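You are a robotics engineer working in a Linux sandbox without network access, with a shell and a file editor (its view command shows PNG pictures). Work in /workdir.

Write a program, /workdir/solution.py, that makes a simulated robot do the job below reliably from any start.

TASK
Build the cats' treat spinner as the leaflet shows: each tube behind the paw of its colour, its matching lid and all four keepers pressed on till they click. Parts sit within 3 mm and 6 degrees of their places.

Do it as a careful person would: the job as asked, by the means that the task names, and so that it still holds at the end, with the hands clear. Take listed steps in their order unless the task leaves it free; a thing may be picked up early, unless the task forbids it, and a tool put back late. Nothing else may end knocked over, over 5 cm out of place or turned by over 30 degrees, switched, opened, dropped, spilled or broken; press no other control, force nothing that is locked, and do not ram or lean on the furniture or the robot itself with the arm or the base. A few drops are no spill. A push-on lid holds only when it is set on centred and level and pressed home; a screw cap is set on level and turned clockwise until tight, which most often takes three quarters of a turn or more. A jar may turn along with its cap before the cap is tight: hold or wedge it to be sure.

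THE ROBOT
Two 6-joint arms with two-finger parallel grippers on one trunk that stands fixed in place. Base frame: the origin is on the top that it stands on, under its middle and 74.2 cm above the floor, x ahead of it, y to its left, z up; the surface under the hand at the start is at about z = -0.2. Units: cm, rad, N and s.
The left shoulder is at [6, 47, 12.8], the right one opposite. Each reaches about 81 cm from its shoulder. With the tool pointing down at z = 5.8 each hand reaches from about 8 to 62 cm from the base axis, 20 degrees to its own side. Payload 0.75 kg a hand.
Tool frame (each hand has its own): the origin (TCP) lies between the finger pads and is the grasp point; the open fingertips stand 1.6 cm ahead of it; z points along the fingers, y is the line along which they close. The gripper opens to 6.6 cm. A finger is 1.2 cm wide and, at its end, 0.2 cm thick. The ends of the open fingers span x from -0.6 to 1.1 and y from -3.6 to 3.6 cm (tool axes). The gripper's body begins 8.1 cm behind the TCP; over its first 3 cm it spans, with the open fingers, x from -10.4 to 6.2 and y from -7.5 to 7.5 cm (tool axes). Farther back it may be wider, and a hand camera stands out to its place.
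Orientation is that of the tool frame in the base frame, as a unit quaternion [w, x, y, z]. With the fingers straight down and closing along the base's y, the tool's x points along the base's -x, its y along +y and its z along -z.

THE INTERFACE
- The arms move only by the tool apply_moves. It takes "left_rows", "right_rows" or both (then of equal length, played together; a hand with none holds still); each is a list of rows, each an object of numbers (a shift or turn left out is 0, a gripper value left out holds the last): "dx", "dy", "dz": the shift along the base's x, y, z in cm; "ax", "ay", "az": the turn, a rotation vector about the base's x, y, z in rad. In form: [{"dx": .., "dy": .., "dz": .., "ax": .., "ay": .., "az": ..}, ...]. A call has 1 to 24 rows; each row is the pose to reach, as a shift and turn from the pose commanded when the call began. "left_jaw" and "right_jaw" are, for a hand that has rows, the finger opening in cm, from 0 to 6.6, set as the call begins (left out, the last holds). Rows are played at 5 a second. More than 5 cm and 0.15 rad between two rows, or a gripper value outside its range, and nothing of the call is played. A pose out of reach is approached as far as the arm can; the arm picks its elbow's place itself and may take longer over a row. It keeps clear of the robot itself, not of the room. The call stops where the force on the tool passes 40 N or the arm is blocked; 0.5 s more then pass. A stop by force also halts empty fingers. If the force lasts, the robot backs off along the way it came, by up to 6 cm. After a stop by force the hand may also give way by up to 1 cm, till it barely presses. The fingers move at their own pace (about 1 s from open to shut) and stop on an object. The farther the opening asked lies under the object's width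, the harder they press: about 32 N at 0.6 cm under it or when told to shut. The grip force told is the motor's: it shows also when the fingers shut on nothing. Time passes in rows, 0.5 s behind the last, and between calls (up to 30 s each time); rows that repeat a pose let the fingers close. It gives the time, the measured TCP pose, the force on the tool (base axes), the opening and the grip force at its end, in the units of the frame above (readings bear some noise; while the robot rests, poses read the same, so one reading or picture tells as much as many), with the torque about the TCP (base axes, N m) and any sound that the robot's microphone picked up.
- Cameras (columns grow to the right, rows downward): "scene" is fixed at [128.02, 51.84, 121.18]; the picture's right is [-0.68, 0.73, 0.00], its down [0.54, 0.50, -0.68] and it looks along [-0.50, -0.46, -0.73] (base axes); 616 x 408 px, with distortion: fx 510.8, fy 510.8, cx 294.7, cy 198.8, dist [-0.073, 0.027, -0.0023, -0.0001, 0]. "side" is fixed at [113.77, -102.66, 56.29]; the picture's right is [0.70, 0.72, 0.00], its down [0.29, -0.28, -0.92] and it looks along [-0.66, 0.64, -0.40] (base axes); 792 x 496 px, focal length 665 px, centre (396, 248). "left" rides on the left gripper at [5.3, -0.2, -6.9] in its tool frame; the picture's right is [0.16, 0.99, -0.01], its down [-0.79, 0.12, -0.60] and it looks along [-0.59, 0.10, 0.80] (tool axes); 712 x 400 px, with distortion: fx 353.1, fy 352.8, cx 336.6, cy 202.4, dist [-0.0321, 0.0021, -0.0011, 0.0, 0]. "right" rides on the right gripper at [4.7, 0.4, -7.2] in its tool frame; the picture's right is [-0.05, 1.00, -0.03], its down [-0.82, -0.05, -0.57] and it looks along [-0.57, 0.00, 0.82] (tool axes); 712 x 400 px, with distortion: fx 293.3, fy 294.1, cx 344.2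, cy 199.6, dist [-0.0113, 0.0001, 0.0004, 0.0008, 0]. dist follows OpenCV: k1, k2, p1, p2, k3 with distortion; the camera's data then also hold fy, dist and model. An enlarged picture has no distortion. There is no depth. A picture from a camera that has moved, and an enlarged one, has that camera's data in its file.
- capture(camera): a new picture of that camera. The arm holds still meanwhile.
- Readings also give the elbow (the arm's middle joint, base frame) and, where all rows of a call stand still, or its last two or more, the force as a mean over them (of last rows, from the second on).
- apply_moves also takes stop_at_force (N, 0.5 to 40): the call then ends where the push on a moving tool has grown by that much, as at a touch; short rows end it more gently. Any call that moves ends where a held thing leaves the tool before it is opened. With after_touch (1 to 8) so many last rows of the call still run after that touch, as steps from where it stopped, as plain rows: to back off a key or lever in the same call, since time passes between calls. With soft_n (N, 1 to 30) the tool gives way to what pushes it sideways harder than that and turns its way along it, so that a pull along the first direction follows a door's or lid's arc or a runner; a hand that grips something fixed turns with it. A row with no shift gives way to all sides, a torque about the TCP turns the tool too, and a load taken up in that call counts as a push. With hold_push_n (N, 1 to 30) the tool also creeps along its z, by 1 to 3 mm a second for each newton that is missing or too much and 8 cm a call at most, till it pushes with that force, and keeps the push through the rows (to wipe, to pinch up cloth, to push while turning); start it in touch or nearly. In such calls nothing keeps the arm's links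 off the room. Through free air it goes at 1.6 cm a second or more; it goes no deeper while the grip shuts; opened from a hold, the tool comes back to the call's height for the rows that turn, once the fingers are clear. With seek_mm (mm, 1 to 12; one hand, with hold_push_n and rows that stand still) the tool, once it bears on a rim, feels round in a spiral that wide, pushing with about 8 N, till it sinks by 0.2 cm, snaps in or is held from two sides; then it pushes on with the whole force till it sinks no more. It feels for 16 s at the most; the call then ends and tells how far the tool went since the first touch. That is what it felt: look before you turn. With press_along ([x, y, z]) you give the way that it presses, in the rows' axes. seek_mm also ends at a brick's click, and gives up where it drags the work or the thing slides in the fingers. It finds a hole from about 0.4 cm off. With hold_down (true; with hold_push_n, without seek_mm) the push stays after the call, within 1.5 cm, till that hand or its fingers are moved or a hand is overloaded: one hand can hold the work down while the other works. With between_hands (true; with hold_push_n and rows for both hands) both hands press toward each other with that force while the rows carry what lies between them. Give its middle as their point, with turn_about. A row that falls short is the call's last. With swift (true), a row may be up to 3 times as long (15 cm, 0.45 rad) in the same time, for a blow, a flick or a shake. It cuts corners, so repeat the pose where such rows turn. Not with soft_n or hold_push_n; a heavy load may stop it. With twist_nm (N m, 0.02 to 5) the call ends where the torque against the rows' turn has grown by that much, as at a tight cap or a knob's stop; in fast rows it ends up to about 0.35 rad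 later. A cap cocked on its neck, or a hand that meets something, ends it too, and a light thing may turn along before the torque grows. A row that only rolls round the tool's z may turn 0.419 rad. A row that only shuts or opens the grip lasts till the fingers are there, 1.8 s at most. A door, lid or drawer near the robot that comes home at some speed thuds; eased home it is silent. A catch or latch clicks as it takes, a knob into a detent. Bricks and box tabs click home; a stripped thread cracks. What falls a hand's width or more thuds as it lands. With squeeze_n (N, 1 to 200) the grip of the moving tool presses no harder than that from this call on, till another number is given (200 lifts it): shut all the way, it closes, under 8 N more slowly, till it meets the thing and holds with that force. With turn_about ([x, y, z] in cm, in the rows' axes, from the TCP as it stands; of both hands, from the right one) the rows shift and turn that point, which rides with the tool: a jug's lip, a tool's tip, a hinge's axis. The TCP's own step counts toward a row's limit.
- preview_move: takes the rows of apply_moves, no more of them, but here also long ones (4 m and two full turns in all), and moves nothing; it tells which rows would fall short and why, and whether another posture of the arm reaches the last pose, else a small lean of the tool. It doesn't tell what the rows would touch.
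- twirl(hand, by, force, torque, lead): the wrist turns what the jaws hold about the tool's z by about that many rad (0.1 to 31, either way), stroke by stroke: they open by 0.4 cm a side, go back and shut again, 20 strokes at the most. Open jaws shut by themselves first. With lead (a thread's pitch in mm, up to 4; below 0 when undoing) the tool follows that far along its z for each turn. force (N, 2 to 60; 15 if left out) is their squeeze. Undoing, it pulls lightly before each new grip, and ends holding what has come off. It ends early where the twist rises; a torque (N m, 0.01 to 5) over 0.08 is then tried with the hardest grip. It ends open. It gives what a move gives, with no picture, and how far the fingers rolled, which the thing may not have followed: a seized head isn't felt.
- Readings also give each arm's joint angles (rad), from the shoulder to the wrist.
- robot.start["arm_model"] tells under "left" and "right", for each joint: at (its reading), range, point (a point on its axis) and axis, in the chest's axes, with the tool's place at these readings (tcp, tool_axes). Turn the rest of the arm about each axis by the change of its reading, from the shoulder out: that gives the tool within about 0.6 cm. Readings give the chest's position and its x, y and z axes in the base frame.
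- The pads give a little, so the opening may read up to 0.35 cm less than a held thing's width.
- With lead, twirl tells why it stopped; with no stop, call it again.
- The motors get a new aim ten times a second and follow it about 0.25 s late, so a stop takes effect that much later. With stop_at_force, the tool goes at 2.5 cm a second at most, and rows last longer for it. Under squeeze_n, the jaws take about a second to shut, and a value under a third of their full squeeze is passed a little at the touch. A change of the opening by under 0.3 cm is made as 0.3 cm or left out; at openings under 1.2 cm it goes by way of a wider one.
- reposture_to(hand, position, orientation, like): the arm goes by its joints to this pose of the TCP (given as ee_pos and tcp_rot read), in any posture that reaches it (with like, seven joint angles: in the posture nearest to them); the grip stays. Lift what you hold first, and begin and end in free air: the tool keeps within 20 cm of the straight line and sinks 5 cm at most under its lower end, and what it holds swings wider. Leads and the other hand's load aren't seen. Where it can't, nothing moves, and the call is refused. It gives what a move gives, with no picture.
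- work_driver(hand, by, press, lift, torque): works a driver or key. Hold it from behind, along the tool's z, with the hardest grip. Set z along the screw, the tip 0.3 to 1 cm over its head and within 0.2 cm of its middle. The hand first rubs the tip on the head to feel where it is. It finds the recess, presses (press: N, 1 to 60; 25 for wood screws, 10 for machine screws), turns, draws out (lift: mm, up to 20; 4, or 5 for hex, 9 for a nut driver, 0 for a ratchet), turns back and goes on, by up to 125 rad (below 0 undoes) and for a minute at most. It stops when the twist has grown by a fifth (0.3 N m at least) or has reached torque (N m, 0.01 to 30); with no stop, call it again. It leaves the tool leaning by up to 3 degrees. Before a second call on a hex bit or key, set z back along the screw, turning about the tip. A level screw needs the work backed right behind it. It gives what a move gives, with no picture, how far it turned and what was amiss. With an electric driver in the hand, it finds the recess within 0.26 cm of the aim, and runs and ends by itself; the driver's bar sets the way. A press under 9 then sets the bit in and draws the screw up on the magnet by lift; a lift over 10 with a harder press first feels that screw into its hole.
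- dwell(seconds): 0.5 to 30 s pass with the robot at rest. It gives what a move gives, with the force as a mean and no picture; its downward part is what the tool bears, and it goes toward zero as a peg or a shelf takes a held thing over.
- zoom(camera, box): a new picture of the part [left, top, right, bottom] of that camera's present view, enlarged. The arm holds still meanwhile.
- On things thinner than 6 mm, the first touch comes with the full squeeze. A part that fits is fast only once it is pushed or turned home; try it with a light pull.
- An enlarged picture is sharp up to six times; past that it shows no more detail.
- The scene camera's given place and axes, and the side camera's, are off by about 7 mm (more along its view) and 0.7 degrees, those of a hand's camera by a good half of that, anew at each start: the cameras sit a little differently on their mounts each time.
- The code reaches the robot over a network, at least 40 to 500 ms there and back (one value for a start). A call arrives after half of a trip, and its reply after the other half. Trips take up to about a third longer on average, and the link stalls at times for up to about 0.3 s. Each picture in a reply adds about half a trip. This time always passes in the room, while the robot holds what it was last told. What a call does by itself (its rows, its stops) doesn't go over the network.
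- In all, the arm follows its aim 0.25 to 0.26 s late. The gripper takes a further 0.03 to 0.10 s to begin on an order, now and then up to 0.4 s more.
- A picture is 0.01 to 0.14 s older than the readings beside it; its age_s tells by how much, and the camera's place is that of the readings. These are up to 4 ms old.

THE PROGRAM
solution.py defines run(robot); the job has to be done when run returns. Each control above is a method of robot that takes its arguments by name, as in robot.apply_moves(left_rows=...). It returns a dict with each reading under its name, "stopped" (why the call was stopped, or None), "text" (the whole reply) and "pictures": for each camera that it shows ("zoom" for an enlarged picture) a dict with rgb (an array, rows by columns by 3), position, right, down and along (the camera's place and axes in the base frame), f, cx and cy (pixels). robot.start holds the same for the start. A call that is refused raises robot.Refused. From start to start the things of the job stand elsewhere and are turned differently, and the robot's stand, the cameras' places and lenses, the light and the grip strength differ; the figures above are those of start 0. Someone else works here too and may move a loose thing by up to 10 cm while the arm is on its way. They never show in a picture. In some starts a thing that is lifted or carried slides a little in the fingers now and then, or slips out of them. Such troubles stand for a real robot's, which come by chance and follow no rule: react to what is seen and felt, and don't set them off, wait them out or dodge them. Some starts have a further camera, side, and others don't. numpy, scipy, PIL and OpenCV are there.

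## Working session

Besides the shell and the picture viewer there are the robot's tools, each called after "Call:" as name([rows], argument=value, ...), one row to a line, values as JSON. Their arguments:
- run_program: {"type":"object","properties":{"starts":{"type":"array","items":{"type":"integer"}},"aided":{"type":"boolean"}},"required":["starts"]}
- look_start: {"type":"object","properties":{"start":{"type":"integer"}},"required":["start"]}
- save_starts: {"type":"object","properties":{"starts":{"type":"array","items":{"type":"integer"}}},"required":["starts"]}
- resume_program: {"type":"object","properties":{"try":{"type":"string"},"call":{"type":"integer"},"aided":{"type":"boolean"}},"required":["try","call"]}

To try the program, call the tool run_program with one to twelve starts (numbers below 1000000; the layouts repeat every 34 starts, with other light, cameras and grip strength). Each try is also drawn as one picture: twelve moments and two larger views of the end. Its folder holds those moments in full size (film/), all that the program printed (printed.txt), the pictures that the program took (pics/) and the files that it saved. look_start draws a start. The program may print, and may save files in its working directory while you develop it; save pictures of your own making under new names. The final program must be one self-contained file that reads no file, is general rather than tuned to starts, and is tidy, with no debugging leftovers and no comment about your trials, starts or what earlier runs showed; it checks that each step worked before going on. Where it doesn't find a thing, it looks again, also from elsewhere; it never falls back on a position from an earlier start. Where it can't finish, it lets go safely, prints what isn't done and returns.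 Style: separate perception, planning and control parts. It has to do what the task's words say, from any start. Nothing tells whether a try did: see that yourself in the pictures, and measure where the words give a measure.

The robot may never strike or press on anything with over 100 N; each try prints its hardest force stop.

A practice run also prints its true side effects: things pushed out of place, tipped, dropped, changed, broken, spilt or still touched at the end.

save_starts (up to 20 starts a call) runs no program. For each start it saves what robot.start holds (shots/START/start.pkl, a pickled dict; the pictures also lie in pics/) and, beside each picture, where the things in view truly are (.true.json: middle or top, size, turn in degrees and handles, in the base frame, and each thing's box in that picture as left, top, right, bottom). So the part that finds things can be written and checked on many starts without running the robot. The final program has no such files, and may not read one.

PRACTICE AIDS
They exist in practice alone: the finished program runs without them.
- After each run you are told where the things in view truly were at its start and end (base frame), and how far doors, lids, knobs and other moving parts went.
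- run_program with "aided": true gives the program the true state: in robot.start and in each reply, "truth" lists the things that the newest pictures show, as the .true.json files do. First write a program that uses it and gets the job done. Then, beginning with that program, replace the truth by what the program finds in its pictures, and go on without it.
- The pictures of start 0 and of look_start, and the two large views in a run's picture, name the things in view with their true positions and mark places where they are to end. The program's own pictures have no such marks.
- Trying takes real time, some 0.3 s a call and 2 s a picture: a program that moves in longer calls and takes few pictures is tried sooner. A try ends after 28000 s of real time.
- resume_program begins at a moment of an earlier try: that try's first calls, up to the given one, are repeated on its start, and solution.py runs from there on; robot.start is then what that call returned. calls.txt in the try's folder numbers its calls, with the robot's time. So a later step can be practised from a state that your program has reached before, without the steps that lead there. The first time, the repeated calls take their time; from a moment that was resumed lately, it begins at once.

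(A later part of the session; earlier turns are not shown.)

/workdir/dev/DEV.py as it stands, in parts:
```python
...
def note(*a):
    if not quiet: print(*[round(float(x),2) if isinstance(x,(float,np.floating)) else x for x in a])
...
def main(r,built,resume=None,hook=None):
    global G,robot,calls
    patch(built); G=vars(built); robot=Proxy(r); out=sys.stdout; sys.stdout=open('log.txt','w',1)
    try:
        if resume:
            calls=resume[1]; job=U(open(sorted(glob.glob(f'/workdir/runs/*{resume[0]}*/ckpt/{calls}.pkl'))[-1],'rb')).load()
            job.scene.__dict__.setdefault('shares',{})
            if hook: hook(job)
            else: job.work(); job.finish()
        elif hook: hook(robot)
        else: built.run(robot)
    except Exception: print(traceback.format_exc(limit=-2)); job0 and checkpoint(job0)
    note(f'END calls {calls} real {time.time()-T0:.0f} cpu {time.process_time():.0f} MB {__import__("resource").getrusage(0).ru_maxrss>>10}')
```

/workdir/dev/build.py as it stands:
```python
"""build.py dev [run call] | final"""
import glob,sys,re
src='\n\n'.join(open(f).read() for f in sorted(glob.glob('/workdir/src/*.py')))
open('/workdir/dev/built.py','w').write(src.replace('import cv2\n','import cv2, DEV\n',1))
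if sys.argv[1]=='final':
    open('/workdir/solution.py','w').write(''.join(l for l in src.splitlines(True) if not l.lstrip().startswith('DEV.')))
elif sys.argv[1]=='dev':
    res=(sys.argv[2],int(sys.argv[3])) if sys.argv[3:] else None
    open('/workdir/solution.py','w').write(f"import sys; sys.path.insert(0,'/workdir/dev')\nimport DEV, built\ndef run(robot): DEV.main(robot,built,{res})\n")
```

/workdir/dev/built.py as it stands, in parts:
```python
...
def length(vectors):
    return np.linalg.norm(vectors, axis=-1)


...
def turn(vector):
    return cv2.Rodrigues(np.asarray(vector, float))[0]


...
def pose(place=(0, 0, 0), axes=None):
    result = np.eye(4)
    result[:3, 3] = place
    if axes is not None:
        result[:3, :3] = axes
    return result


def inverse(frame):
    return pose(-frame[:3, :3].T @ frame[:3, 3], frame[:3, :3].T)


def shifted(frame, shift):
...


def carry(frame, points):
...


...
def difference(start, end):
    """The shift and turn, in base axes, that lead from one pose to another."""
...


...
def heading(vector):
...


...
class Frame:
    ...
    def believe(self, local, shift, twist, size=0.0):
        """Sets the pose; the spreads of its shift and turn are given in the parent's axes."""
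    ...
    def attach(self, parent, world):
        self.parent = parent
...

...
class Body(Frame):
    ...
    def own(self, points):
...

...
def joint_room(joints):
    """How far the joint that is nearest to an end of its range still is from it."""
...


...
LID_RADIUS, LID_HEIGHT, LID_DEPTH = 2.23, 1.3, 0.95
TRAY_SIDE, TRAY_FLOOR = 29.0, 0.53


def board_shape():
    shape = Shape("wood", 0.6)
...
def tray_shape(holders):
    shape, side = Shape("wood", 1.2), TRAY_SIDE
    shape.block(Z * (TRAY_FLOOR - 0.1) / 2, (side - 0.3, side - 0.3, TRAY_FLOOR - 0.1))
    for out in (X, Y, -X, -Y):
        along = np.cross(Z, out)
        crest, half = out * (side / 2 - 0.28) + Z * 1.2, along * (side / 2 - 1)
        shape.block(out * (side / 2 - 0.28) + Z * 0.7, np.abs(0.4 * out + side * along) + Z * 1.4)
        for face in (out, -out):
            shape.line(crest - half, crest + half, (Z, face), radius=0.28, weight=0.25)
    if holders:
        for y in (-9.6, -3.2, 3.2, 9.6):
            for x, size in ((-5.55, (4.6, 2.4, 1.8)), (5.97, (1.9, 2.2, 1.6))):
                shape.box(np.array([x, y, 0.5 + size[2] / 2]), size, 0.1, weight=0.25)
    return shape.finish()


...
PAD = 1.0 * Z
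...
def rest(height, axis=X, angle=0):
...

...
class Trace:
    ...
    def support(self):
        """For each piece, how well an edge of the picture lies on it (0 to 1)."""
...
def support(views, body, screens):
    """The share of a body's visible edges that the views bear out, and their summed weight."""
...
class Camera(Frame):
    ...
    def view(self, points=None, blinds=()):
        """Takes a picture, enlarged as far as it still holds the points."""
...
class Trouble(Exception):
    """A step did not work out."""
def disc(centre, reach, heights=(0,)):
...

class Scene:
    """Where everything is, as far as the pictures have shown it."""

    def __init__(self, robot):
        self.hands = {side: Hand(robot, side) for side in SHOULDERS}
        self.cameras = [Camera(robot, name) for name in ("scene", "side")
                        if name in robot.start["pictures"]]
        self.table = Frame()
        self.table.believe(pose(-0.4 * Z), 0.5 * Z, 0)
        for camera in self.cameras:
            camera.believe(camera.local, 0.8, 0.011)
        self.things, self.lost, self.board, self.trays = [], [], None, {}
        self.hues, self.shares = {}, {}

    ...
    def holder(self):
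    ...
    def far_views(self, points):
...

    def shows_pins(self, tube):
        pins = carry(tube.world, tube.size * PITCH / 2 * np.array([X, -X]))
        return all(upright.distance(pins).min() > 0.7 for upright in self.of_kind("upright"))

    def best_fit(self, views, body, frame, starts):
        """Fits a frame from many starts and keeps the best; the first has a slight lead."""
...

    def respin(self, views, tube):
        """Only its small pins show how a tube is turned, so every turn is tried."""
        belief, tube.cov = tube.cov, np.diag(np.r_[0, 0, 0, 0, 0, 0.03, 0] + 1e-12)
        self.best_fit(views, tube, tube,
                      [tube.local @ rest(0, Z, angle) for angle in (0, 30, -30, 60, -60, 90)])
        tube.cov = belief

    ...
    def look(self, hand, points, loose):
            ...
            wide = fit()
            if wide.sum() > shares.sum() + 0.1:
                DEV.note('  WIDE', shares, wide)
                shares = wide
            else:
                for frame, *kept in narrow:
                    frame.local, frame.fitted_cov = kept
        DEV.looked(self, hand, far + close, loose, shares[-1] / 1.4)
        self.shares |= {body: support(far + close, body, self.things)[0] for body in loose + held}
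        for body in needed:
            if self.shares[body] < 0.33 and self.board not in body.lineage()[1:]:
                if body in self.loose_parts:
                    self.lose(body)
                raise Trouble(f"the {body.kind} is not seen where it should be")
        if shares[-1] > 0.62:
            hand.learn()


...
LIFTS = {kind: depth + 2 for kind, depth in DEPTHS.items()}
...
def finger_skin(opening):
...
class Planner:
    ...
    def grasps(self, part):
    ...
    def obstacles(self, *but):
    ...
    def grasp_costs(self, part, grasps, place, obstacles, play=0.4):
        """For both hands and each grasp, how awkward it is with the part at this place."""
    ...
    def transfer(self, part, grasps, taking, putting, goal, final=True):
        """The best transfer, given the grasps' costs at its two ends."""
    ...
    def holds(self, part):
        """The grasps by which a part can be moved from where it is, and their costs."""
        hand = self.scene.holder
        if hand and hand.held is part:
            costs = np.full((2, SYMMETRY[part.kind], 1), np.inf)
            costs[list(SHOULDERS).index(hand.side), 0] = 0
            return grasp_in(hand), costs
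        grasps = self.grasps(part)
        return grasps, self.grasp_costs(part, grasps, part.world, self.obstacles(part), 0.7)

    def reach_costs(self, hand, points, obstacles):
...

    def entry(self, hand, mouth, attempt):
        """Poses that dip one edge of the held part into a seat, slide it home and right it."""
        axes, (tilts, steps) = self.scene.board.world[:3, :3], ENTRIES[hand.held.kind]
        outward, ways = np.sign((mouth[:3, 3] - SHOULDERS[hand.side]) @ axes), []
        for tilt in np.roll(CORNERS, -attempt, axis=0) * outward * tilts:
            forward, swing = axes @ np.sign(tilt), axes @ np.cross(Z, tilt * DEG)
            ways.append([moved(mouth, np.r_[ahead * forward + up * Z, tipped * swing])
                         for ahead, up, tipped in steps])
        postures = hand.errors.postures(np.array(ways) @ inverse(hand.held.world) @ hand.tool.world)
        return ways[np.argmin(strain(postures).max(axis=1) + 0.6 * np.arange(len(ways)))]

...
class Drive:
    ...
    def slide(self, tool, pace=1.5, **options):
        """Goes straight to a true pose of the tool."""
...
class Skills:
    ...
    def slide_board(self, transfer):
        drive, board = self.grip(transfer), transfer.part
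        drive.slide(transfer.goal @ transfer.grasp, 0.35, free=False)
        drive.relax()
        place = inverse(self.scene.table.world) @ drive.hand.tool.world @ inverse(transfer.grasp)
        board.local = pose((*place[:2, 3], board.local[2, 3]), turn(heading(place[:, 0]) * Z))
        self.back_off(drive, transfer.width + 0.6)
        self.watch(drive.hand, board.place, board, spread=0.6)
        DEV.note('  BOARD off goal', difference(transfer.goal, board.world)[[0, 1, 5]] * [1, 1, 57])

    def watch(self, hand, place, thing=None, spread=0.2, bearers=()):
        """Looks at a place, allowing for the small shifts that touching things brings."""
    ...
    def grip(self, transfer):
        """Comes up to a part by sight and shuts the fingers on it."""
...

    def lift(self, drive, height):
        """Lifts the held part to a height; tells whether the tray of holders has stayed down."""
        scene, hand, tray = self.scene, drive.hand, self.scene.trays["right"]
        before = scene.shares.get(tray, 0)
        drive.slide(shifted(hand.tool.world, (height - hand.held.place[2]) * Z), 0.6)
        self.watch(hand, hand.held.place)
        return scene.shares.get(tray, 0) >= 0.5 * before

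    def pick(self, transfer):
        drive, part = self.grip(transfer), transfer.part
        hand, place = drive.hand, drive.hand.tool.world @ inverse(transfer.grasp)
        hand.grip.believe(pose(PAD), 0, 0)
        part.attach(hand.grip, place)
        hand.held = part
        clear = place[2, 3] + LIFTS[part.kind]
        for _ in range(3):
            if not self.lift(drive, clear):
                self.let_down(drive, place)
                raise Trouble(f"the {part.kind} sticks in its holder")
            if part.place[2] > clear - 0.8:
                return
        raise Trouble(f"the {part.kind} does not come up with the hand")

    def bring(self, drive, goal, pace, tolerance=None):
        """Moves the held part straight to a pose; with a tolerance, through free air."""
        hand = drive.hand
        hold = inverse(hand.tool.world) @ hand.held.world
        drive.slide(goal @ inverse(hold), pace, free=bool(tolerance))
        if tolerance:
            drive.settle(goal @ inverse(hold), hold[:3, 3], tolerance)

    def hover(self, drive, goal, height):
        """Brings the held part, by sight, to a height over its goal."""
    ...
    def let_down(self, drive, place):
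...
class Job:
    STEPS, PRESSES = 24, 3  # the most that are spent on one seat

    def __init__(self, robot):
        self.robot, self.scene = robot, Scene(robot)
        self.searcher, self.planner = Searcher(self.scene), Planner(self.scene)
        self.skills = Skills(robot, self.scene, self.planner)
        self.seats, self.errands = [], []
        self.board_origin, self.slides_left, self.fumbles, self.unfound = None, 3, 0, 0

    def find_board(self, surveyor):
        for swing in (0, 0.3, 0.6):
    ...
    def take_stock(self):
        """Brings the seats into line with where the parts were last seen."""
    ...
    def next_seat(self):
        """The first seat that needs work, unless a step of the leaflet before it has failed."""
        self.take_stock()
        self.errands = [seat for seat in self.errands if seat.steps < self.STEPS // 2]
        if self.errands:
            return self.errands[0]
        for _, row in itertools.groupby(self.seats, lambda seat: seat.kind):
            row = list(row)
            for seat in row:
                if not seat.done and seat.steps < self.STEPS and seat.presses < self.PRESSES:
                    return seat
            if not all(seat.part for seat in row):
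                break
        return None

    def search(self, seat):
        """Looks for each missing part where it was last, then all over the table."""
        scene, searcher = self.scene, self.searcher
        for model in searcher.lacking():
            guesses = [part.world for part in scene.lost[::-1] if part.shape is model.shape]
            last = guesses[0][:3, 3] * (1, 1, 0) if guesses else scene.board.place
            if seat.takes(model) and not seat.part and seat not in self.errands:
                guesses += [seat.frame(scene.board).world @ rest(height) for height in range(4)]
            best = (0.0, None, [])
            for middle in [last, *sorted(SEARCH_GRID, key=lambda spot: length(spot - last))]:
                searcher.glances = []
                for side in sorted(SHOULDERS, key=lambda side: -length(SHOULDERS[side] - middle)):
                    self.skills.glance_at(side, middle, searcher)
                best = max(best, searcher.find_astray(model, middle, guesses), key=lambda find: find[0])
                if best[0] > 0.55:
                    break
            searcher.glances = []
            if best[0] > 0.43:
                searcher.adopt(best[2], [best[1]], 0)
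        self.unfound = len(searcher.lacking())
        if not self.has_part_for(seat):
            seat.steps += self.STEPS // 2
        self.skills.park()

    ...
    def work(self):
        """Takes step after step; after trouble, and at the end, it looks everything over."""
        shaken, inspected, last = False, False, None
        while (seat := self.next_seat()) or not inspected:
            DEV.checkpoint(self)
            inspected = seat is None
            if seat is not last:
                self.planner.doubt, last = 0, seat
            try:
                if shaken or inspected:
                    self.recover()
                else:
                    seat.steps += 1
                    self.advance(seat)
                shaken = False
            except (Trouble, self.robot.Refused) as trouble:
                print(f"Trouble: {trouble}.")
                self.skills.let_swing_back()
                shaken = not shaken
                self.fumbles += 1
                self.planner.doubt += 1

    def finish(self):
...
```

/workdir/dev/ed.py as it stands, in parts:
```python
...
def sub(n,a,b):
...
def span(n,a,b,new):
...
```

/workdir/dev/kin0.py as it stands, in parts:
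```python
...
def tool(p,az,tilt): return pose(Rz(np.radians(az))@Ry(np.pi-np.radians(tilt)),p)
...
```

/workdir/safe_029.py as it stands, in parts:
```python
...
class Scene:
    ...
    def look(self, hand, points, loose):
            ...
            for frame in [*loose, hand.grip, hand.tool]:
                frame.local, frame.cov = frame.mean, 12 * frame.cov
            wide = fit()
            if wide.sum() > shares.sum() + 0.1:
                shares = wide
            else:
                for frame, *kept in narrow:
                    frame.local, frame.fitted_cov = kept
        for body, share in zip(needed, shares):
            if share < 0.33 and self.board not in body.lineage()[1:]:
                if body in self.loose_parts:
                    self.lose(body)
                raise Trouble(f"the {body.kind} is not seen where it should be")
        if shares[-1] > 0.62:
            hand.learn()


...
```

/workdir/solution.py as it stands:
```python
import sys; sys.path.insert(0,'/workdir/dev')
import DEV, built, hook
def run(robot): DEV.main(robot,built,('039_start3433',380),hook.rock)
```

```bash
cd /workdir/dev; cat ed.py; python3 - <<'E'
from ed import *
sub('40',"self.hues, self.shares = {}, {}","self.hues, self.stuck = {}, set()")
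sub('40','''        self.shares |= {body: support(far + close, body, self.things)[0] for body in loose + held}
        for body in needed:
            if self.shares[body] < 0.33 and''','''        for body, share in zip(needed, shares):
            if share < 0.33 and''')
sub('40','''    def shows_pins(self, tube):''','''    def sits_tight(self, part):
        """Whether a part has stuck in its holder, or is a keeper that sits crosswise in one."""
        tray = self.trays["right"]
        place = inverse(tray.world) @ part.world
        in_holder = length(place[:2, 3] / tray.size - HOLDERS["keeper"]).min() < 1.2
        return part in self.stuck or (part.kind == "keeper" and in_holder and abs(place[0, 0]) > 0.9)

    def shows_pins(self, tube):''')
sub('40','''    def respin(self, views, tube):''','''    def tray_hangs_from(self, part):
        """Whether the tray of holders has come up with a lifted part, tipping over an edge."""
        tray = self.trays["right"]
        flat, spot = tray.local, tray.size * tray.own(part.place) * (1, 1, 0)
        starts, aside = [flat], -np.copysign(Y, spot[1])
        for out, rise in itertools.product((-X, aside, aside - X), (2.0, 3.3)):
            edge = tray.size * TRAY_SIDE / 2 * out
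            tipping = np.cross(Z, out) * rise / ((edge - spot) @ out)
            starts.append(flat @ pose(edge, turn(tipping)) @ pose(-edge))
        tray.believe(flat, (0.4, 0.4, 0.1), (0.01, 0.01, 0.02))
        self.best_fit(self.far_views(disc(tray.place, 21, (0, 4))), tray, tray, starts)
        rise = (carry(tray.local, spot) - carry(flat, spot))[2]
        DEV.note('  HANG', rise, difference(flat, tray.local) * [1, 1, 1, 57, 57, 57])
        tray.local = levelled(tray.local, flat[2, 3])
        return rise > 1

    def respin(self, views, tube):''')
sub('40','''class Scene:''','''def levelled(place, height):
    """A pose at a height, with the heading of another and right over or under it."""
    return pose((*place[:2, 3], height), turn(heading(place[:, 0]) * Z))


class Scene:''')
sub('20','''TRAY_SIDE, TRAY_FLOOR = 29.0, 0.53
''','''TRAY_SIDE, TRAY_FLOOR = 29.0, 0.53
HOLDERS = {kind: [(x, y) for y in (-9.6, -3.2, 3.2, 9.6)]
           for kind, x in (("upright", -5.55), ("keeper", 5.97))}
''')
sub('20','''        for y in (-9.6, -3.2, 3.2, 9.6):
            for x, size in ((-5.55, (4.6, 2.4, 1.8)), (5.97, (1.9, 2.2, 1.6))):
''','''        for kind, size in (("upright", (4.6, 2.4, 1.8)), ("keeper", (1.9, 2.2, 1.6))):
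            for x, y in HOLDERS[kind]:
''')
sub('50','''        return grasps, self.grasp_costs(part, grasps, part.world, self.obstacles(part), 0.7)
''','''        costs = self.grasp_costs(part, grasps, part.world, self.obstacles(part), 0.7)
        if self.scene.sits_tight(part):  # it goes last, the inner one first, and by its ends
            last = 10 + 0.5 * length(part.place - self.scene.trays["right"].place)
            costs += np.where(grasps.widths < grasps.widths.max(), 5, 0).reshape(costs.shape[1:]) + last
        return grasps, costs
''')
sub('50','''    def entry(self, hand, mouth, attempt):''','''    def rocking(self, hand):
        """Poses that rock a keeper in its holder, ever wider and higher, mostly over the tray."""
        place, tray = levelled(hand.held.world, hand.held.place[2]), self.scene.trays["right"]
        axis = np.copysign(X, (place[:3, 3] - tray.place) @ place[:3, 1])

        def rocked(angle, lift):
            return place @ rest(lift - 1.3, axis, angle) @ rest(1.3)

        def limit(angles):
            tools = [rocked(angle, 0.9) for angle in angles] @ inverse(hand.held.world) @ hand.tool.world
            postures = hand.errors.postures(tools)
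            room = self.room(hand, postures, finger_skin(hand.width), self.obstacles())
            return angles[np.cumprod((room > 0) & (joint_room(postures) > 0.05))[1:].sum()]

        inward = limit(np.arange(18, 41, 2))
        outward = limit(-np.arange(18, 63 - inward, 2))
        return [rocked(angle * min(0.4 + 0.1 * k, 1), 1.1 + 0.1 * k)
                for k in range(16) for angle in (inward, outward)] + [rocked(0, 2.8)]

    def entry(self, hand, mouth, attempt):''')
sub('70','''        board.local = pose((*place[:2, 3], board.local[2, 3]), turn(heading(place[:, 0]) * Z))''','''        board.local = levelled(place, board.local[2, 3])''')
span('70','    def lift(self, drive, height):','    def bring(self','''    def pick(self, transfer):
        """Grips a part and lifts it clear; one that sits tight is rocked out of its holder."""
        scene, drive, part = self.scene, self.grip(transfer), transfer.part
        hand, place = drive.hand, drive.hand.tool.world @ inverse(transfer.grasp)
        tight, clear = scene.sits_tight(part), place[2, 3] + LIFTS[part.kind]
        scene.stuck.discard(part)
        hand.grip.believe(pose(PAD), 0, 0)
        part.attach(hand.grip, place)
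        hand.held = part
        for stroke in self.planner.rocking(hand) if tight else ():
            self.bring(drive, stroke, 1)
            DEV.rocked(self, part, stroke)
        for _ in range(3):
            drive.slide(shifted(hand.tool.world, (clear - part.place[2]) * Z), 0.6)
            if part.kind == "keeper" and scene.tray_hangs_from(part):
                scene.stuck.add(part)
                self.let_down(drive, place)
                raise Trouble(f"the {part.kind} sticks in its holder")
            self.watch(hand, part.place)
            if part.place[2] > clear - 0.8:
                return
        raise Trouble(f"the {part.kind} does not come up with the hand")

''')
E
cat >> DEV.py <<'E'
def rocked(sk,part,stroke):
    if not truth or not verbose_rock: return
    sk.scene.cameras[-1].view(G['disc'](part.place,5,(0,5))); T=truth
    k=min([t for t in T if 'keeper' in t['name']],key=lambda t:np.linalg.norm(part.centre-t['centre'])); t=[t for t in T if 'tray' in t['name'] and t['centre'][1]<0][0]
    print(f"[{G['lean'](stroke)*57.3:.0f} k{k['tilt']} t{t['tilt']} {k['centre'][2]:.1f} {t['centre'][2]:.1f} T{sk.drives['right'].reply['right_wrist_torque'][0]:.1f}]",end=' ')
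verbose_rock=True
E
sed -i "s/job.scene.__dict__.setdefault('shares',{})/job.scene.__dict__.setdefault('stuck',set()); job.__dict__.setdefault('patience',60)/" DEV.py
python3 build.py dev 039_start3433 380; python3 -c "import built"
```

```text
import glob
def F(n): return glob.glob(f'/workdir/src/{n}_*.py')[0]
def sub(n,a,b):
    s=open(F(n)).read(); assert s.count(a)==1,(n,a,s.count(a)); open(F(n),'w').write(s.replace(a,b))
def span(n,a,b,new):
    s=open(F(n)).read(); assert s.count(a)==1,(n,a,s.count(a)); i=s.index(a); j=s.index(b,i+1) if b else len(s); open(F(n),'w').write(s[:i]+new+s[j:])
```

Call:
resume_program(try="039_start3433", call=380, aided=true)

```text
start 3433: the program ran to its end; ended at 1382 s after 739 calls; force stops 0; side effects: none; picture: runs/046_start3433/film.png
truly, at the start (base frame, cm): spinner board middle [46.8, 2.7, 0.6], turned 3.0 degrees; slotted upright middle [43.7, -41.8, 6.5], turned 81.0 degrees; slotted upright middle [45.7, -32.8, 6.5], turned -98.0 degrees; slotted upright middle [45.4, -28.5, 6.5], turned -97.0 degrees; slotted upright middle [46.2, -21.8, 6.5], turned -97.0 degrees; treat tube middle [42.8, 20.6, 5.0], turned 5.0 degrees; treat tube middle [42.5, 35.5, 5.0], turned -64.0 degrees; treat tube middle [46.7, 28.0, 5.0], turned -40.0 degrees; black keeper middle [55.7, -43.3, 1.3], turned -7.0 degrees; black keeper middle [56.5, -36.6, 1.3], turned -7.0 degrees; black keeper middle [58.9, -27.9, 1.3], turned 100.0 degrees; black keeper middle [58.1, -23.3, 1.3], turned 83.0 degrees; tube lid middle [54.0, 27.0, 0.4], turned -157.0 degrees; tube lid middle [53.1, 36.7, 0.4], turned -28.0 degrees; tube lid middle [56.4, 19.1, 0.4], turned 68.0 degrees; green shorts middle [29.4, -64.8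, 2.8], its own corners (two of the hem, then the upper outer ends) [[25.7, -69.9, -0.3], [36.6, -67.3, -0.3], [38.4, -69.5, 2.2], [25.7, -73.8, -0.1]], the middle of its top edge [38.0, -65.2, 4.1], 19% lying open
truly, at the end (base frame, cm): spinner board middle [44.8, -5.1, 0.6], turned -3.0 degrees; slotted upright middle [48.5, -5.3, 6.8], turned -3.0 degrees; slotted upright middle [41.1, -4.9, 6.8], turned 178.0 degrees; slotted upright middle [33.7, -4.7, 6.8], turned 177.0 degrees; slotted upright middle [55.8, -5.6, 6.8], turned -3.0 degrees; treat tube middle [37.3, -4.8, 9.5], turned -1.0 degrees; treat tube middle [44.8, -5.1, 9.5], turned -3.0 degrees; treat tube middle [52.1, -5.4, 9.5], turned -2.0 degrees; black keeper middle [33.7, -4.7, 13.5], turned -3.0 degrees; black keeper middle [41.1, -4.9, 13.5], turned -3.0 degrees; black keeper middle [48.5, -5.3, 13.5], turned -4.0 degrees; black keeper middle [55.8, -5.6, 13.5], turned -3.0 degrees; tube lid middle [37.3, -4.8, 14.3], turned 176.0 degrees; tube lid middle [44.8, -5.1, 14.3], turned 15.0 degrees; tube lid middle [52.1, -5.4, 14.3], turned 142.0 degrees; green shorts middle [29.4, -64.8, 2.8], its own corners (two of the hem, then the upper outer ends) [[25.7, -69.9, -0.3], [36.6, -67.3, -0.3], [38.4, -69.5, 2.2], [25.7, -73.8, -0.1]], the middle of its top edge [38.0, -65.2, 4.1], 19% lying open
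```

```bash
cd /workdir; dev/sum; grep HANG runs/046*/log.txt | cut -c1-1300
```

```text
046_start3433 kR42p14 kR33p18 kR24!W17 
   [c480 l17] Trouble: the keeper sticks in its holder.
   kR24!W20p18 kR12 
   [c694 l27] Trouble: the keeper sticks in its holder.
   kR12p18 lL50!B40!B42!B44!W46p30NOp14 lL42p18 lL33p18 END calls 1119 real 1447 cpu 77 MB 594
  HANG -0.01 [ 0.02 -0.   -0.03  0.05 -0.15 -0.11]
  HANG -0.0 [ 0.02 -0.02 -0.04  0.06 -0.21  0.05]
[16 k10 t3 2.5 1.2 T0.7] [9 k9 t3 2.1 1.2 T-0.4] [20 k17 t3 2.6 1.3 T0.7] [11 k10 t4 2.4 1.4 T-0.3] [24 k22 t4 2.8 1.4 T0.7] [13 k13 t4 2.4 1.4 T-0.3] [28 k27 t4 2.8 1.3 T0.6] [15 k15 t3 2.4 1.2 T-0.3] [32 k31 t4 2.9 1.4 T0.5] [18 k17 t2 2.3 1.0 T-0.3] [36 k35 t3 2.7 1.2 T0.6] [20 k19 t2 2.5 1.1 T-0.2] [40 k39 t3 2.7 1.2 T0.5] [22 k21 t1 2.5 0.9 T-0.2] [40 k39 t3 2.7 1.1 T0.3] [22 k21 t1 2.6 0.9 T-0.2] [40 k40 t3 2.9 1.2 T0.3] [22 k21 t1 2.6 0.7 T-0.1] [40 k40 t3 2.9 1.2 T0.3] [22 k21 t1 2.7 0.9 T-0.2] [40 k40 t3 3.0 1.2 T0.3] [22 k21 t1 2.8 0.8 T-0.1] [40 k40 t3 3.0 1.2 T0.3] [22 k21 t1 2.8 0.8 T-0.1] [40 k40 t3 3.1 1.2 T0.3] [22 k21 t2 3.0 0.9 T-0.1] [40 k40 t3 3.2 1.2 T0.3] [22 k21 t2 3.1 0.9 T-0.1] [40 k40 t3 3.3 1.3 T0.3] [22 k21 t2 3.2 0.9 T-0.1] [40 k40 t3 3.3 1.3 T0.3] [22 k21 t2 3.4 1.0 T-0.1] [0 k1 t3 4.0 1.5 T0.1]   HANG 1.98 [-0.75  0.03  1.46 -3.43 -3.16  0.42]
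[16 k16 t2 3.3 0.9 T0.1] [9 k8 t1 3.1 0.7 T-0.1] [20 k20 t2 3.4 1.0 T0.2] [11 k10 t1 3.2 0.8 T-0.1] [24 k24 t2 3.4 1.0 T0.2] [13 k12 t1 3.3 0.8 T-0.0] [28 k28 t2 3.4 1.0 T0.1] [15 k14 t2 3.4 0.9 T-0.1] [32 k31 t2 3.5 1.0 T0.1] [18 k17 t2 3.5 0.9 T-0.0] [36 k36 t2 3.5 0.9 T0.2] [20 k19 t0 4.4 0.4 T0.0] [40 k40 t0 4.0 0.4 T0.1] [22 k22 t0 4.5 0.4 T0.0] [40 k40 t0 4.0 0.4 T0.1] [22 k22 t0 4.4 0.4 T0.0] [40 k40 t0 4.2 0.4 T0.0] [22 k22 t0 4.7 0.4 T-0.0] [40 k40 t0 4.3 0.4 T0.1] [22 k22 t0 4.7 0.4 T0.0] [40 k40 t0 4.4 0.4 T0.1] [22 k21 t0 4.7 0.4 T0.0] [40 k40 t0 4.6 0.4 T0.1] [22 k22 t0 4.9 0.4 T0.0] [40 k40 t0 4.6 0.4 T0.0] [22 k21 t0 5.0 0.4 T-0.0] [40 k40 t0 4.7 0.4 T0.0] [22 k22 t0 5.1 0.4 T0.0] [40 k40 t0 4.8 0.4 T0.0] [22 k21 t0 5.2 0.4 T0.0] [40 k40 t0 5.1 0.4 T0.1] [22 k21 t0 5.4 0.4 T-0.0] [0 k1 t0 5.4 0.4 T0.0]   HANG 0.08 [-0.31 -0.13  0.   -0.18 -0.63  1.35]
[16 k9 t3 2.6 1.1 T0.7] [9 k8 t3 2.1 1.5 T-0.6] [20 k15 t2 2.6 1.0 T0.7] [11 k11 t7 2.3 2.3 T-0.6] [24 k21 t3 2.8 1.1 T0.7] [13 k13 t10 2.6 3.1 T-0.5] [28 k26 t3 2.8 1.1 T0.5] [15 k15 t7 2.6 2.5 T-0.6] [32 k31 t2 2.8 1.0 T0.4] [18 k16 t6 2.5 2.0 T-0.5] [36 k36 t2 2.7 1.0 T0.5] [20 k18 t1 2.3 0.7 T-0.2] [40 k40 t2 2.6 0.9 T0.4] [22 k20 t1 2.7 0.8 T-0.2] [40 k40 t2 2.7 0.9 T0.2] [22 k21 t1 2.6 0.8 T-0.2] [40 k40 t2 2.8 0.9 T0.3] [22 k21 t1 2.7 0.8 T-0.2] [40 k40 t2 3.0 1.0 T0.3] [22 k21 t1 2.9 0.9 T-0.2] [40 k40 t2 3.0 1.0 T0.2] [22 k21 t1 3.0 0.9 T-0.2] [40 k40 t2 3.1 1.0 T0.2] [22 k20 t1 3.1 0.9 T-0.2] [40 k40 t2 3.2 1.1 T0.2] [22 k21 t2 3.2 1.0 T-0.2] [40 k40 t3 3.3 1.1 T0.2] [22 k20 t2 3.3 0.9 T-0.2] [40 k40 t2 3.3 1.0 T0.2] [22 k20 t2 3.3 1.0 T-0.2] [40 k40 t2 3.4 1.1 T0.1] [22 k20 t2 3.5 1.0 T-0.1] [0 k1 t3 3.9 1.2 T0.1]   HANG 2.25 [-0.4  -0.22  1.27 -4.97 -0.22 -0.03]
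[16 k15 t2 3.3 0.8 T0.1] [9 k9 t1 3.0 0.6 T-0.1] [20 k19 t2 3.3 0.9 T0.1] [11 k11 t1 3.2 0.7 T-0.1] [24 k23 t2 3.4 0.9 T0.2] [13 k13 t1 3.1 0.7 T-0.2] [28 k27 t2 3.4 0.9 T0.1] [15 k15 t1 3.3 0.8 T-0.1] [32 k31 t2 3.5 0.9 T0.1] [18 k17 t1 3.5 0.9 T-0.1] [36 k35 t2 3.5 0.9 T0.1] [20 k20 t2 3.6 0.9 T-0.1] [40 k39 t0 3.9 0.4 T0.1] [22 k22 t0 4.0 0.4 T-0.0] [40 k39 t0 3.9 0.4 T0.0] [22 k22 t0 4.1 0.4 T-0.1] [40 k39 t0 4.1 0.4 T0.1] [22 k22 t0 4.2 0.4 T-0.0] [40 k39 t0 4.2 0.4 T0.1] [22 k22 t0 4.2 0.4 T-0.0] [40 k39 t0 4.4 0.4 T0.1] [22 k22 t0 4.4 0.4 T0.0] [40 k39 t0 4.4 0.4 T0.1] [22 k22 t0 4.6 0.4 T-0.0] [40 k40 t0 4.6 0.4 T0.1] [22 k22 t0 4.8 0.4 T-0.1] [40 k39 t0 4.5 0.4 T0.1] [22 k22 t0 4.6 0.4 T0.0] [40 k39 t0 4.8 0.4 T0.1] [22 k22 t0 4.8 0.4 T-0.0] [40 k39 t0 4.7 0.4 T0.1] [22 k22 t0 5.0 0.4 T-0.0] [0 k1 t0 5.3 0.4 T0.0]   HANG 0.04 [-0.43  0.05  0.01 -0.01 -0.33  0.69]
```

```bash
cd /workdir/dev; python3 - <<'E'
from ed import *
sub('50','''1.1 + 0.1 * k)
                for k in range(16)''','''1.1 + 0.06 * k)
                for k in range(26)''')
sub('80','''    STEPS, PRESSES = 24, 3  # the most that are spent on one seat
''','''    STEPS, PRESSES = 24, 3  # the most that are spent on one seat
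    SETBACKS = 50  # the most troubles and vain looks for parts in all
''')
sub('80','''        self.seats, self.errands = [], []
        self.board_origin, self.slides_left, self.fumbles, self.unfound = None, 3, 0, 0
''','''        self.seats, self.errands, self.board_origin, self.slides_left = [], [], None, 3
        self.fumbles = self.unfound = self.setbacks = 0
''')
sub('80','''        self.take_stock()
        self.errands''','''        self.take_stock()
        if self.setbacks >= self.SETBACKS:
            return None
        self.errands''')
sub('80','''                if best[0] > 0.55:
                    break
''','''                if best[0] > 0.55:
                    break
                self.setbacks += 1
''')
sub('80','''                self.fumbles += 1
''','''                self.fumbles += 1
                self.setbacks += 1
''')
E
sed -i "s/job.__dict__.setdefault('patience',60)/job.__dict__.setdefault('setbacks',0)/; s/verbose_rock=True/verbose_rock=False/" DEV.py; python3 build.py dev; ./seg 046 37 50 settle | cut -c1-130 | head -70; python3 -c "
for s in (3435,3488,3458,3465,3467,3469): print(s,s%34)"
```

```text
3435 1
3488 20
3458 24
3465 31
3467 33
3469 1ls: cannot access 'runs/*046': No such file or directory
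grep: /log.txt: No such file or directory
```

Call:
run_program(starts=[3435,3488,3458,3465,3467,3439], aided=true)

```text
start 3435: the program ran to its end; ended at 1283 s after 1004 calls; force stops 0; side effects: none; picture: runs/047_start3435/film.png
truly, at the start (base frame, cm): spinner board middle [54.1, 0.6, 0.7], turned 170.0 degrees; slotted upright middle [51.4, -38.7, 6.8], turned -88.0 degrees; slotted upright middle [51.2, -31.9, 6.8], turned -88.0 degrees; slotted upright middle [50.8, -22.5, 6.8], turned -103.0 degrees; slotted upright middle [50.8, -18.4, 6.8], turned -88.0 degrees; treat tube middle [44.0, 25.9, 5.1], turned 12.0 degrees; treat tube middle [49.9, 36.9, 5.1], turned -132.0 degrees; treat tube middle [50.1, 45.5, 5.1], turned 163.0 degrees; black keeper middle [63.6, -38.4, 1.5], turned 92.0 degrees; black keeper middle [63.4, -31.6, 1.5], turned 92.0 degrees; black keeper middle [63.6, -23.1, 1.5], turned -177.0 degrees; black keeper middle [63.0, -18.0, 1.5], turned 92.0 degrees; tube lid middle [58.4, 23.2, 0.5], turned -133.0 degrees; tube lid middle [58.4, 31.5, 0.5], turned 85.0 degrees; tube lid middle [61.2, 43.4, 0.5], turned 145.0 degrees; green shorts middle [36.4, -60.5, 2.9], its own corners (two of the hem, then the upper outer ends) [[32.7, -65.6, -0.1], [43.6, -62.9, -0.1], [45.4, -65.1, 2.3], [32.7, -69.9, 0.2]], the middle of its top edge [45.0, -60.8, 4.3], 20% lying open
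truly, at the end (base frame, cm): spinner board middle [50.7, 2.7, 0.7], turned 143.0 degrees; slotted upright middle [41.7, 9.4, 7.1], turned -37.0 degrees; slotted upright middle [59.6, -3.9, 7.1], turned -37.0 degrees; slotted upright middle [47.7, 5.0, 7.1], turned -37.0 degrees; slotted upright middle [53.7, 0.5, 7.1], turned -37.0 degrees; treat tube middle [56.6, -1.7, 9.7], turned -37.0 degrees; treat tube middle [50.7, 2.7, 9.7], turned 143.0 degrees; treat tube middle [44.7, 7.2, 9.7], turned 144.0 degrees; black keeper middle [47.7, 5.0, 13.8], turned 143.0 degrees; black keeper middle [53.7, 0.5, 13.8], turned 143.0 degrees; black keeper middle [63.6, -21.9, 1.2], turned -178.0 degrees; black keeper middle [59.6, -3.9, 13.8], turned 143.0 degrees; tube lid middle [33.6, -39.8, 0.0], turned -148.0 degrees; tube lid middle [58.4, 31.5, 0.5], turned 85.0 degrees; tube lid middle [61.2, 43.4, 0.5], turned 145.0 degrees; green shorts middle [36.4, -60.5, 2.9], its own corners (two of the hem, then the upper outer ends) [[32.7, -65.6, -0.1], [43.6, -62.9, -0.1], [45.4, -65.1, 2.3], [32.7, -69.9, 0.2]], the middle of its top edge [45.0, -60.8, 4.3], 20% lying open

start 3488: the program ran to its end; ended at 1177 s after 833 calls; force stops 0; side effects: none; picture: runs/047_start3488/film.png
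truly, at the start (base frame, cm): spinner board middle [49.1, -4.3, 0.9], turned 4.0 degrees; slotted upright middle [46.0, -46.6, 6.7], turned -93.0 degrees; slotted upright middle [45.2, -42.9, 6.7], turned -90.0 degrees; slotted upright middle [45.1, -36.4, 6.7], turned -91.0 degrees; slotted upright middle [43.6, -27.8, 6.7], turned -92.0 degrees; treat tube middle [40.5, 22.5, 5.2], turned -8.0 degrees; treat tube middle [40.8, 12.1, 5.2], turned -13.0 degrees; treat tube middle [42.8, 29.4, 5.2], turned -52.0 degrees; black keeper middle [56.9, -49.4, 1.7], turned 90.0 degrees; black keeper middle [55.1, -45.2, 1.6], turned 76.0 degrees; black keeper middle [56.8, -36.3, 1.7], turned -180.0 degrees; black keeper middle [56.8, -27.6, 1.6], turned 74.0 degrees; tube lid middle [50.2, 13.4, 0.8], turned 108.0 degrees; tube lid middle [50.6, 23.7, 0.8], turned 2.0 degrees; tube lid middle [51.0, 30.5, 0.8], turned -9.0 degrees; treat spinner leaflet middle [17.3, -8.9, 12.0], turned 93.0 degrees
truly, at the end (base frame, cm): spinner board middle [34.7, -7.8, 0.9], turned -83.0 degrees; slotted upright middle [34.2, -4.3, 7.0], turned -83.0 degrees; slotted upright middle [33.4, 2.9, 7.0], turned -83.0 degrees; slotted upright middle [35.1, -11.3, 7.0], turned -83.0 degrees; slotted upright middle [36.0, -18.4, 7.0], turned -83.0 degrees; treat tube middle [33.7, -0.6, 9.6], turned -83.0 degrees; treat tube middle [34.7, -7.7, 9.6], turned -83.0 degrees; treat tube middle [35.5, -14.9, 9.6], turned -83.0 degrees; black keeper middle [34.2, -4.3, 13.5], turned -83.0 degrees; black keeper middle [36.0, -18.4, 13.5], turned 97.0 degrees; black keeper middle [33.4, 2.9, 13.5], turned -83.0 degrees; black keeper middle [35.1, -11.3, 13.5], turned 97.0 degrees; tube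 lid middle [33.7, -0.6, 14.3], turned 85.0 degrees; tube lid middle [34.7, -7.7, 14.3], turned -20.0 degrees; tube lid middle [35.5, -14.9, 14.3], turned -20.0 degrees; green shorts middle [27.6, -72.4, 3.2], its own corners (two of the hem, then the upper outer ends) [[23.9, -77.4, 0.1], [34.8, -74.9, 0.1], [36.6, -77.1, 2.5], [23.8, -81.3, 0.3]], the middle of its top edge [36.2, -72.8, 4.5], 19% lying open

start 3458: the program ran to its end; ended at 1226 s after 931 calls; force stops 0; side effects: none; picture: runs/047_start3458/film.png
truly, at the start (base frame, cm): spinner board middle [51.2, -16.3, 0.7], turned 146.0 degrees; slotted upright middle [44.5, -53.8, 6.3], turned -103.0 degrees; slotted upright middle [45.9, -47.8, 6.3], turned -103.0 degrees; slotted upright middle [47.3, -41.7, 6.3], turned -103.0 degrees; slotted upright middle [48.8, -35.6, 6.3], turned -103.0 degrees; treat tube middle [44.3, 10.2, 4.8], turned -102.0 degrees; treat tube middle [45.5, 20.9, 4.8], turned 40.0 degrees; treat tube middle [41.5, 27.2, 4.8], turned -82.0 degrees; black keeper middle [56.7, -54.4, 1.3], turned 67.0 degrees; black keeper middle [56.8, -50.4, 1.4], turned 77.0 degrees; black keeper middle [55.9, -45.3, 1.4], turned 158.0 degrees; black keeper middle [59.7, -38.2, 1.4], turned -13.0 degrees; tube lid middle [55.0, 14.4, 0.6], turned 102.0 degrees; tube lid middle [57.2, 20.8, 0.6], turned 76.0 degrees; tube lid middle [57.5, 26.8, 0.6], turned 55.0 degrees; treat spinner leaflet middle [19.7, -13.6, 11.9], turned 88.0 degrees
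truly, at the end (base frame, cm): spinner board middle [39.3, -10.6, 0.7], turned 102.0 degrees; slotted upright middle [41.5, -20.5, 6.5], turned -78.0 degrees; slotted upright middle [40.0, -13.9, 6.5], turned 102.0 degrees; slotted upright middle [38.7, -7.3, 6.5], turned -78.0 degrees; slotted upright middle [37.3, -0.6, 6.5], turned -78.0 degrees; treat tube middle [40.8, -17.2, 9.0], turned -78.0 degrees; treat tube middle [39.3, -10.6, 9.0], turned -78.0 degrees; treat tube middle [38.0, -4.0, 9.0], turned -79.0 degrees; black keeper middle [41.4, -20.5, 12.7], turned 102.0 degrees; black keeper middle [40.0, -13.9, 12.7], turned 102.0 degrees; black keeper middle [38.7, -7.3, 12.7], turned -78.0 degrees; black keeper middle [37.3, -0.6, 12.7], turned 102.0 degrees; tube lid middle [40.8, -17.2, 13.5], turned 42.0 degrees; tube lid middle [39.3, -10.6, 13.5], turned 74.0 degrees; tube lid middle [38.0, -4.0, 13.5], turned 23.0 degrees; green shorts middle [30.0, -77.8, 3.1], its own corners (two of the hem, then the upper outer ends) [[26.3, -82.8, 0.0], [37.2, -80.4, 0.0], [39.0, -82.6, 2.4], [26.1, -86.7, 0.1]], the middle of its top edge [38.6, -78.3, 4.4], 18% lying open

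start 3465: the program ran to its end; ended at 1232 s after 922 calls; force stops 0; side effects: none; picture: runs/047_start3465/film.png
truly, at the start (base frame, cm): spinner board middle [54.2, -10.3, 1.1], turned 147.0 degrees; slotted upright middle [46.4, -51.1, 6.7], turned -92.0 degrees; slotted upright middle [46.7, -44.8, 6.7], turned -92.0 degrees; slotted upright middle [46.7, -40.9, 6.7], turned -84.0 degrees; slotted upright middle [47.2, -32.3, 6.7], turned -92.0 degrees; treat tube middle [52.2, 23.0, 5.3], turned 82.0 degrees; treat tube middle [48.1, 14.7, 5.3], turned -102.0 degrees; treat tube middle [48.8, 33.1, 5.3], turned -31.0 degrees; black keeper middle [57.6, -51.5, 1.9], turned -2.0 degrees; black keeper middle [57.9, -45.3, 1.9], turned -92.0 degrees; black keeper middle [56.7, -40.7, 1.8], turned -124.0 degrees; black keeper middle [58.4, -32.8, 1.9], turned 88.0 degrees; tube lid middle [59.7, 21.4, 1.0], turned -94.0 degrees; tube lid middle [58.6, 15.3, 1.0], turned 88.0 degrees; tube lid middle [60.0, 28.8, 1.0], turned -16.0 degrees; treat spinner leaflet middle [22.0, -1.2, 12.3], turned 94.0 degrees
truly, at the end (base frame, cm): spinner board middle [42.7, -9.0, 1.1], turned 102.0 degrees; slotted upright middle [44.9, -19.1, 7.0], turned -78.0 degrees; slotted upright middle [42.0, -5.7, 7.0], turned -78.0 degrees; slotted upright middle [40.5, 1.0, 7.0], turned -78.0 degrees; slotted upright middle [43.4, -12.4, 7.0], turned -78.0 degrees; treat tube middle [44.2, -15.7, 9.4], turned 102.0 degrees; treat tube middle [42.8, -9.1, 9.4], turned -78.0 degrees; treat tube middle [41.3, -2.4, 9.4], turned -78.0 degrees; black keeper middle [40.5, 1.0, 13.2], turned 103.0 degrees; black keeper middle [42.0, -5.7, 13.2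], turned -77.0 degrees; black keeper middle [44.9, -19.1, 13.2], turned -78.0 degrees; black keeper middle [43.5, -12.4, 13.2], turned 102.0 degrees; tube lid middle [44.2, -15.7, 14.0], turned -6.0 degrees; tube lid middle [42.8, -9.1, 14.0], turned 27.0 degrees; tube lid middle [41.3, -2.4, 14.0], turned -64.0 degrees; green shorts middle [29.6, -71.7, 3.5], its own corners (two of the hem, then the upper outer ends) [[25.6, -76.6, 0.4], [36.6, -74.7, 0.4], [38.3, -77.0, 2.8], [25.3, -80.8, 0.7]], the middle of its top edge [38.2, -72.7, 4.8], 20% lying open

start 3467: the program ran to its end; ended at 1635 s after 954 calls; force stops 0; side effects: none; picture: runs/047_start3467/film.png
truly, at the start (base frame, cm): spinner board middle [46.8, 2.7, 0.6], turned 3.0 degrees; slotted upright middle [43.7, -41.8, 6.5], turned 81.0 degrees; slotted upright middle [45.7, -32.8, 6.5], turned -98.0 degrees; slotted upright middle [45.4, -28.5, 6.5], turned -97.0 degrees; slotted upright middle [46.2, -21.8, 6.5], turned -97.0 degrees; treat tube middle [42.8, 20.6, 5.0], turned 5.0 degrees; treat tube middle [42.5, 35.5, 5.0], turned -64.0 degrees; treat tube middle [46.7, 28.0, 5.0], turned -40.0 degrees; black keeper middle [55.7, -43.3, 1.3], turned -7.0 degrees; black keeper middle [56.5, -36.6, 1.3], turned -7.0 degrees; black keeper middle [58.9, -27.9, 1.3], turned 100.0 degrees; black keeper middle [58.1, -23.3, 1.3], turned 83.0 degrees; tube lid middle [54.0, 27.0, 0.4], turned -157.0 degrees; tube lid middle [53.1, 36.7, 0.4], turned -28.0 degrees; tube lid middle [56.4, 19.1, 0.4], turned 68.0 degrees; treat spinner leaflet middle [19.9, 0.2, 11.9], turned 89.0 degrees
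truly, at the end (base frame, cm): spinner board middle [45.1, -0.6, 0.6], turned -20.0 degrees; slotted upright middle [48.6, -1.9, 6.8], turned 160.0 degrees; slotted upright middle [34.7, 3.0, 6.8], turned -20.0 degrees; slotted upright middle [41.6, 0.5, 6.8], turned -20.0 degrees; slotted upright middle [55.5, -4.4, 6.8], turned -20.0 degrees; treat tube middle [38.1, 1.9, 9.5], turned -20.0 degrees; treat tube middle [45.1, -0.7, 9.5], turned -20.0 degrees; treat tube middle [52.0, -3.2, 9.5], turned -20.0 degrees; black keeper middle [34.7, 3.0, 13.5], turned -20.0 degrees; black keeper middle [41.6, 0.5, 13.5], turned -20.0 degrees; black keeper middle [48.6, -1.9, 13.5], turned 160.0 degrees; black keeper middle [55.5, -4.4, 13.5], turned 161.0 degrees; tube lid middle [38.1, 1.8, 14.3], turned -163.0 degrees; tube lid middle [45.1, -0.7, 14.3], turned -21.0 degrees; tube lid middle [52.0, -3.2, 14.3], turned 93.0 degrees; green shorts middle [29.4, -64.8, 2.8], its own corners (two of the hem, then the upper outer ends) [[25.7, -69.9, -0.3], [36.6, -67.3, -0.3], [38.4, -69.5, 2.2], [25.7, -73.8, -0.1]], the middle of its top edge [38.0, -65.2, 4.1], 19% lying open

start 3439: the program ran to its end; ended at 1536 s after 1114 calls; force stops 0; side effects: none; picture: runs/047_start3439/film.png
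truly, at the start (base frame, cm): spinner board middle [44.2, -12.6, 0.4], turned 100.0 degrees; slotted upright middle [43.6, -54.9, 6.2], turned -93.0 degrees; slotted upright middle [43.9, -48.5, 6.2], turned -93.0 degrees; slotted upright middle [44.2, -42.0, 6.2], turned -95.0 degrees; slotted upright middle [44.0, -37.9, 6.2], turned -101.0 degrees; treat tube middle [45.0, 31.4, 4.7], turned -121.0 degrees; treat tube middle [47.0, 21.1, 4.7], turned -31.0 degrees; treat tube middle [40.7, 13.2, 4.7], turned 7.0 degrees; black keeper middle [55.2, -55.5, 1.2], turned 87.0 degrees; black keeper middle [54.1, -47.9, 1.2], turned -93.0 degrees; black keeper middle [54.3, -43.0, 1.2], turned -90.0 degrees; black keeper middle [55.9, -38.4, 1.1], turned -105.0 degrees; tube lid middle [56.9, 32.3, 0.3], turned 174.0 degrees; tube lid middle [55.1, 12.2, 0.3], turned -144.0 degrees; tube lid middle [55.3, 19.7, 0.3], turned 101.0 degrees; treat spinner leaflet middle [20.6, -16.7, 11.6], turned 85.0 degrees
truly, at the end (base frame, cm): spinner board middle [41.1, -15.3, 0.4], turned 92.0 degrees; slotted upright middle [41.5, -26.0, 6.5], turned 92.0 degrees; slotted upright middle [40.7, -4.7, 6.5], turned -88.0 degrees; slotted upright middle [41.0, -11.8, 6.5], turned -88.0 degrees; slotted upright middle [41.2, -18.9, 6.5], turned -88.0 degrees; treat tube middle [41.4, -22.4, 9.0], turned -88.0 degrees; treat tube middle [41.1, -15.3, 9.0], turned -88.0 degrees; treat tube middle [40.8, -8.2, 9.0], turned -88.0 degrees; black keeper middle [41.0, -11.8, 13.0], turned -87.0 degrees; black keeper middle [41.5, -25.9, 13.0], turned 92.0 degrees; black keeper middle [41.2, -18.9, 13.0], turned 94.0 degrees; black keeper middle [40.7, -4.7, 13.0], turned -88.0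 degrees; tube lid middle [61.1, -40.5, 0.3], turned 101.0 degrees; tube lid middle [41.1, -15.3, 13.8], turned -73.0 degrees; tube lid middle [40.8, -8.2, 13.8], turned 31.0 degrees; green shorts middle [26.7, -74.3, 2.7], its own corners (two of the hem, then the upper outer ends) [[22.8, -79.2, -0.4], [33.7, -77.0, -0.4], [35.5, -79.2, 2.1], [22.7, -83.4, -0.1]], the middle of its top edge [35.2, -74.9, 4.0], 18% lying open
```

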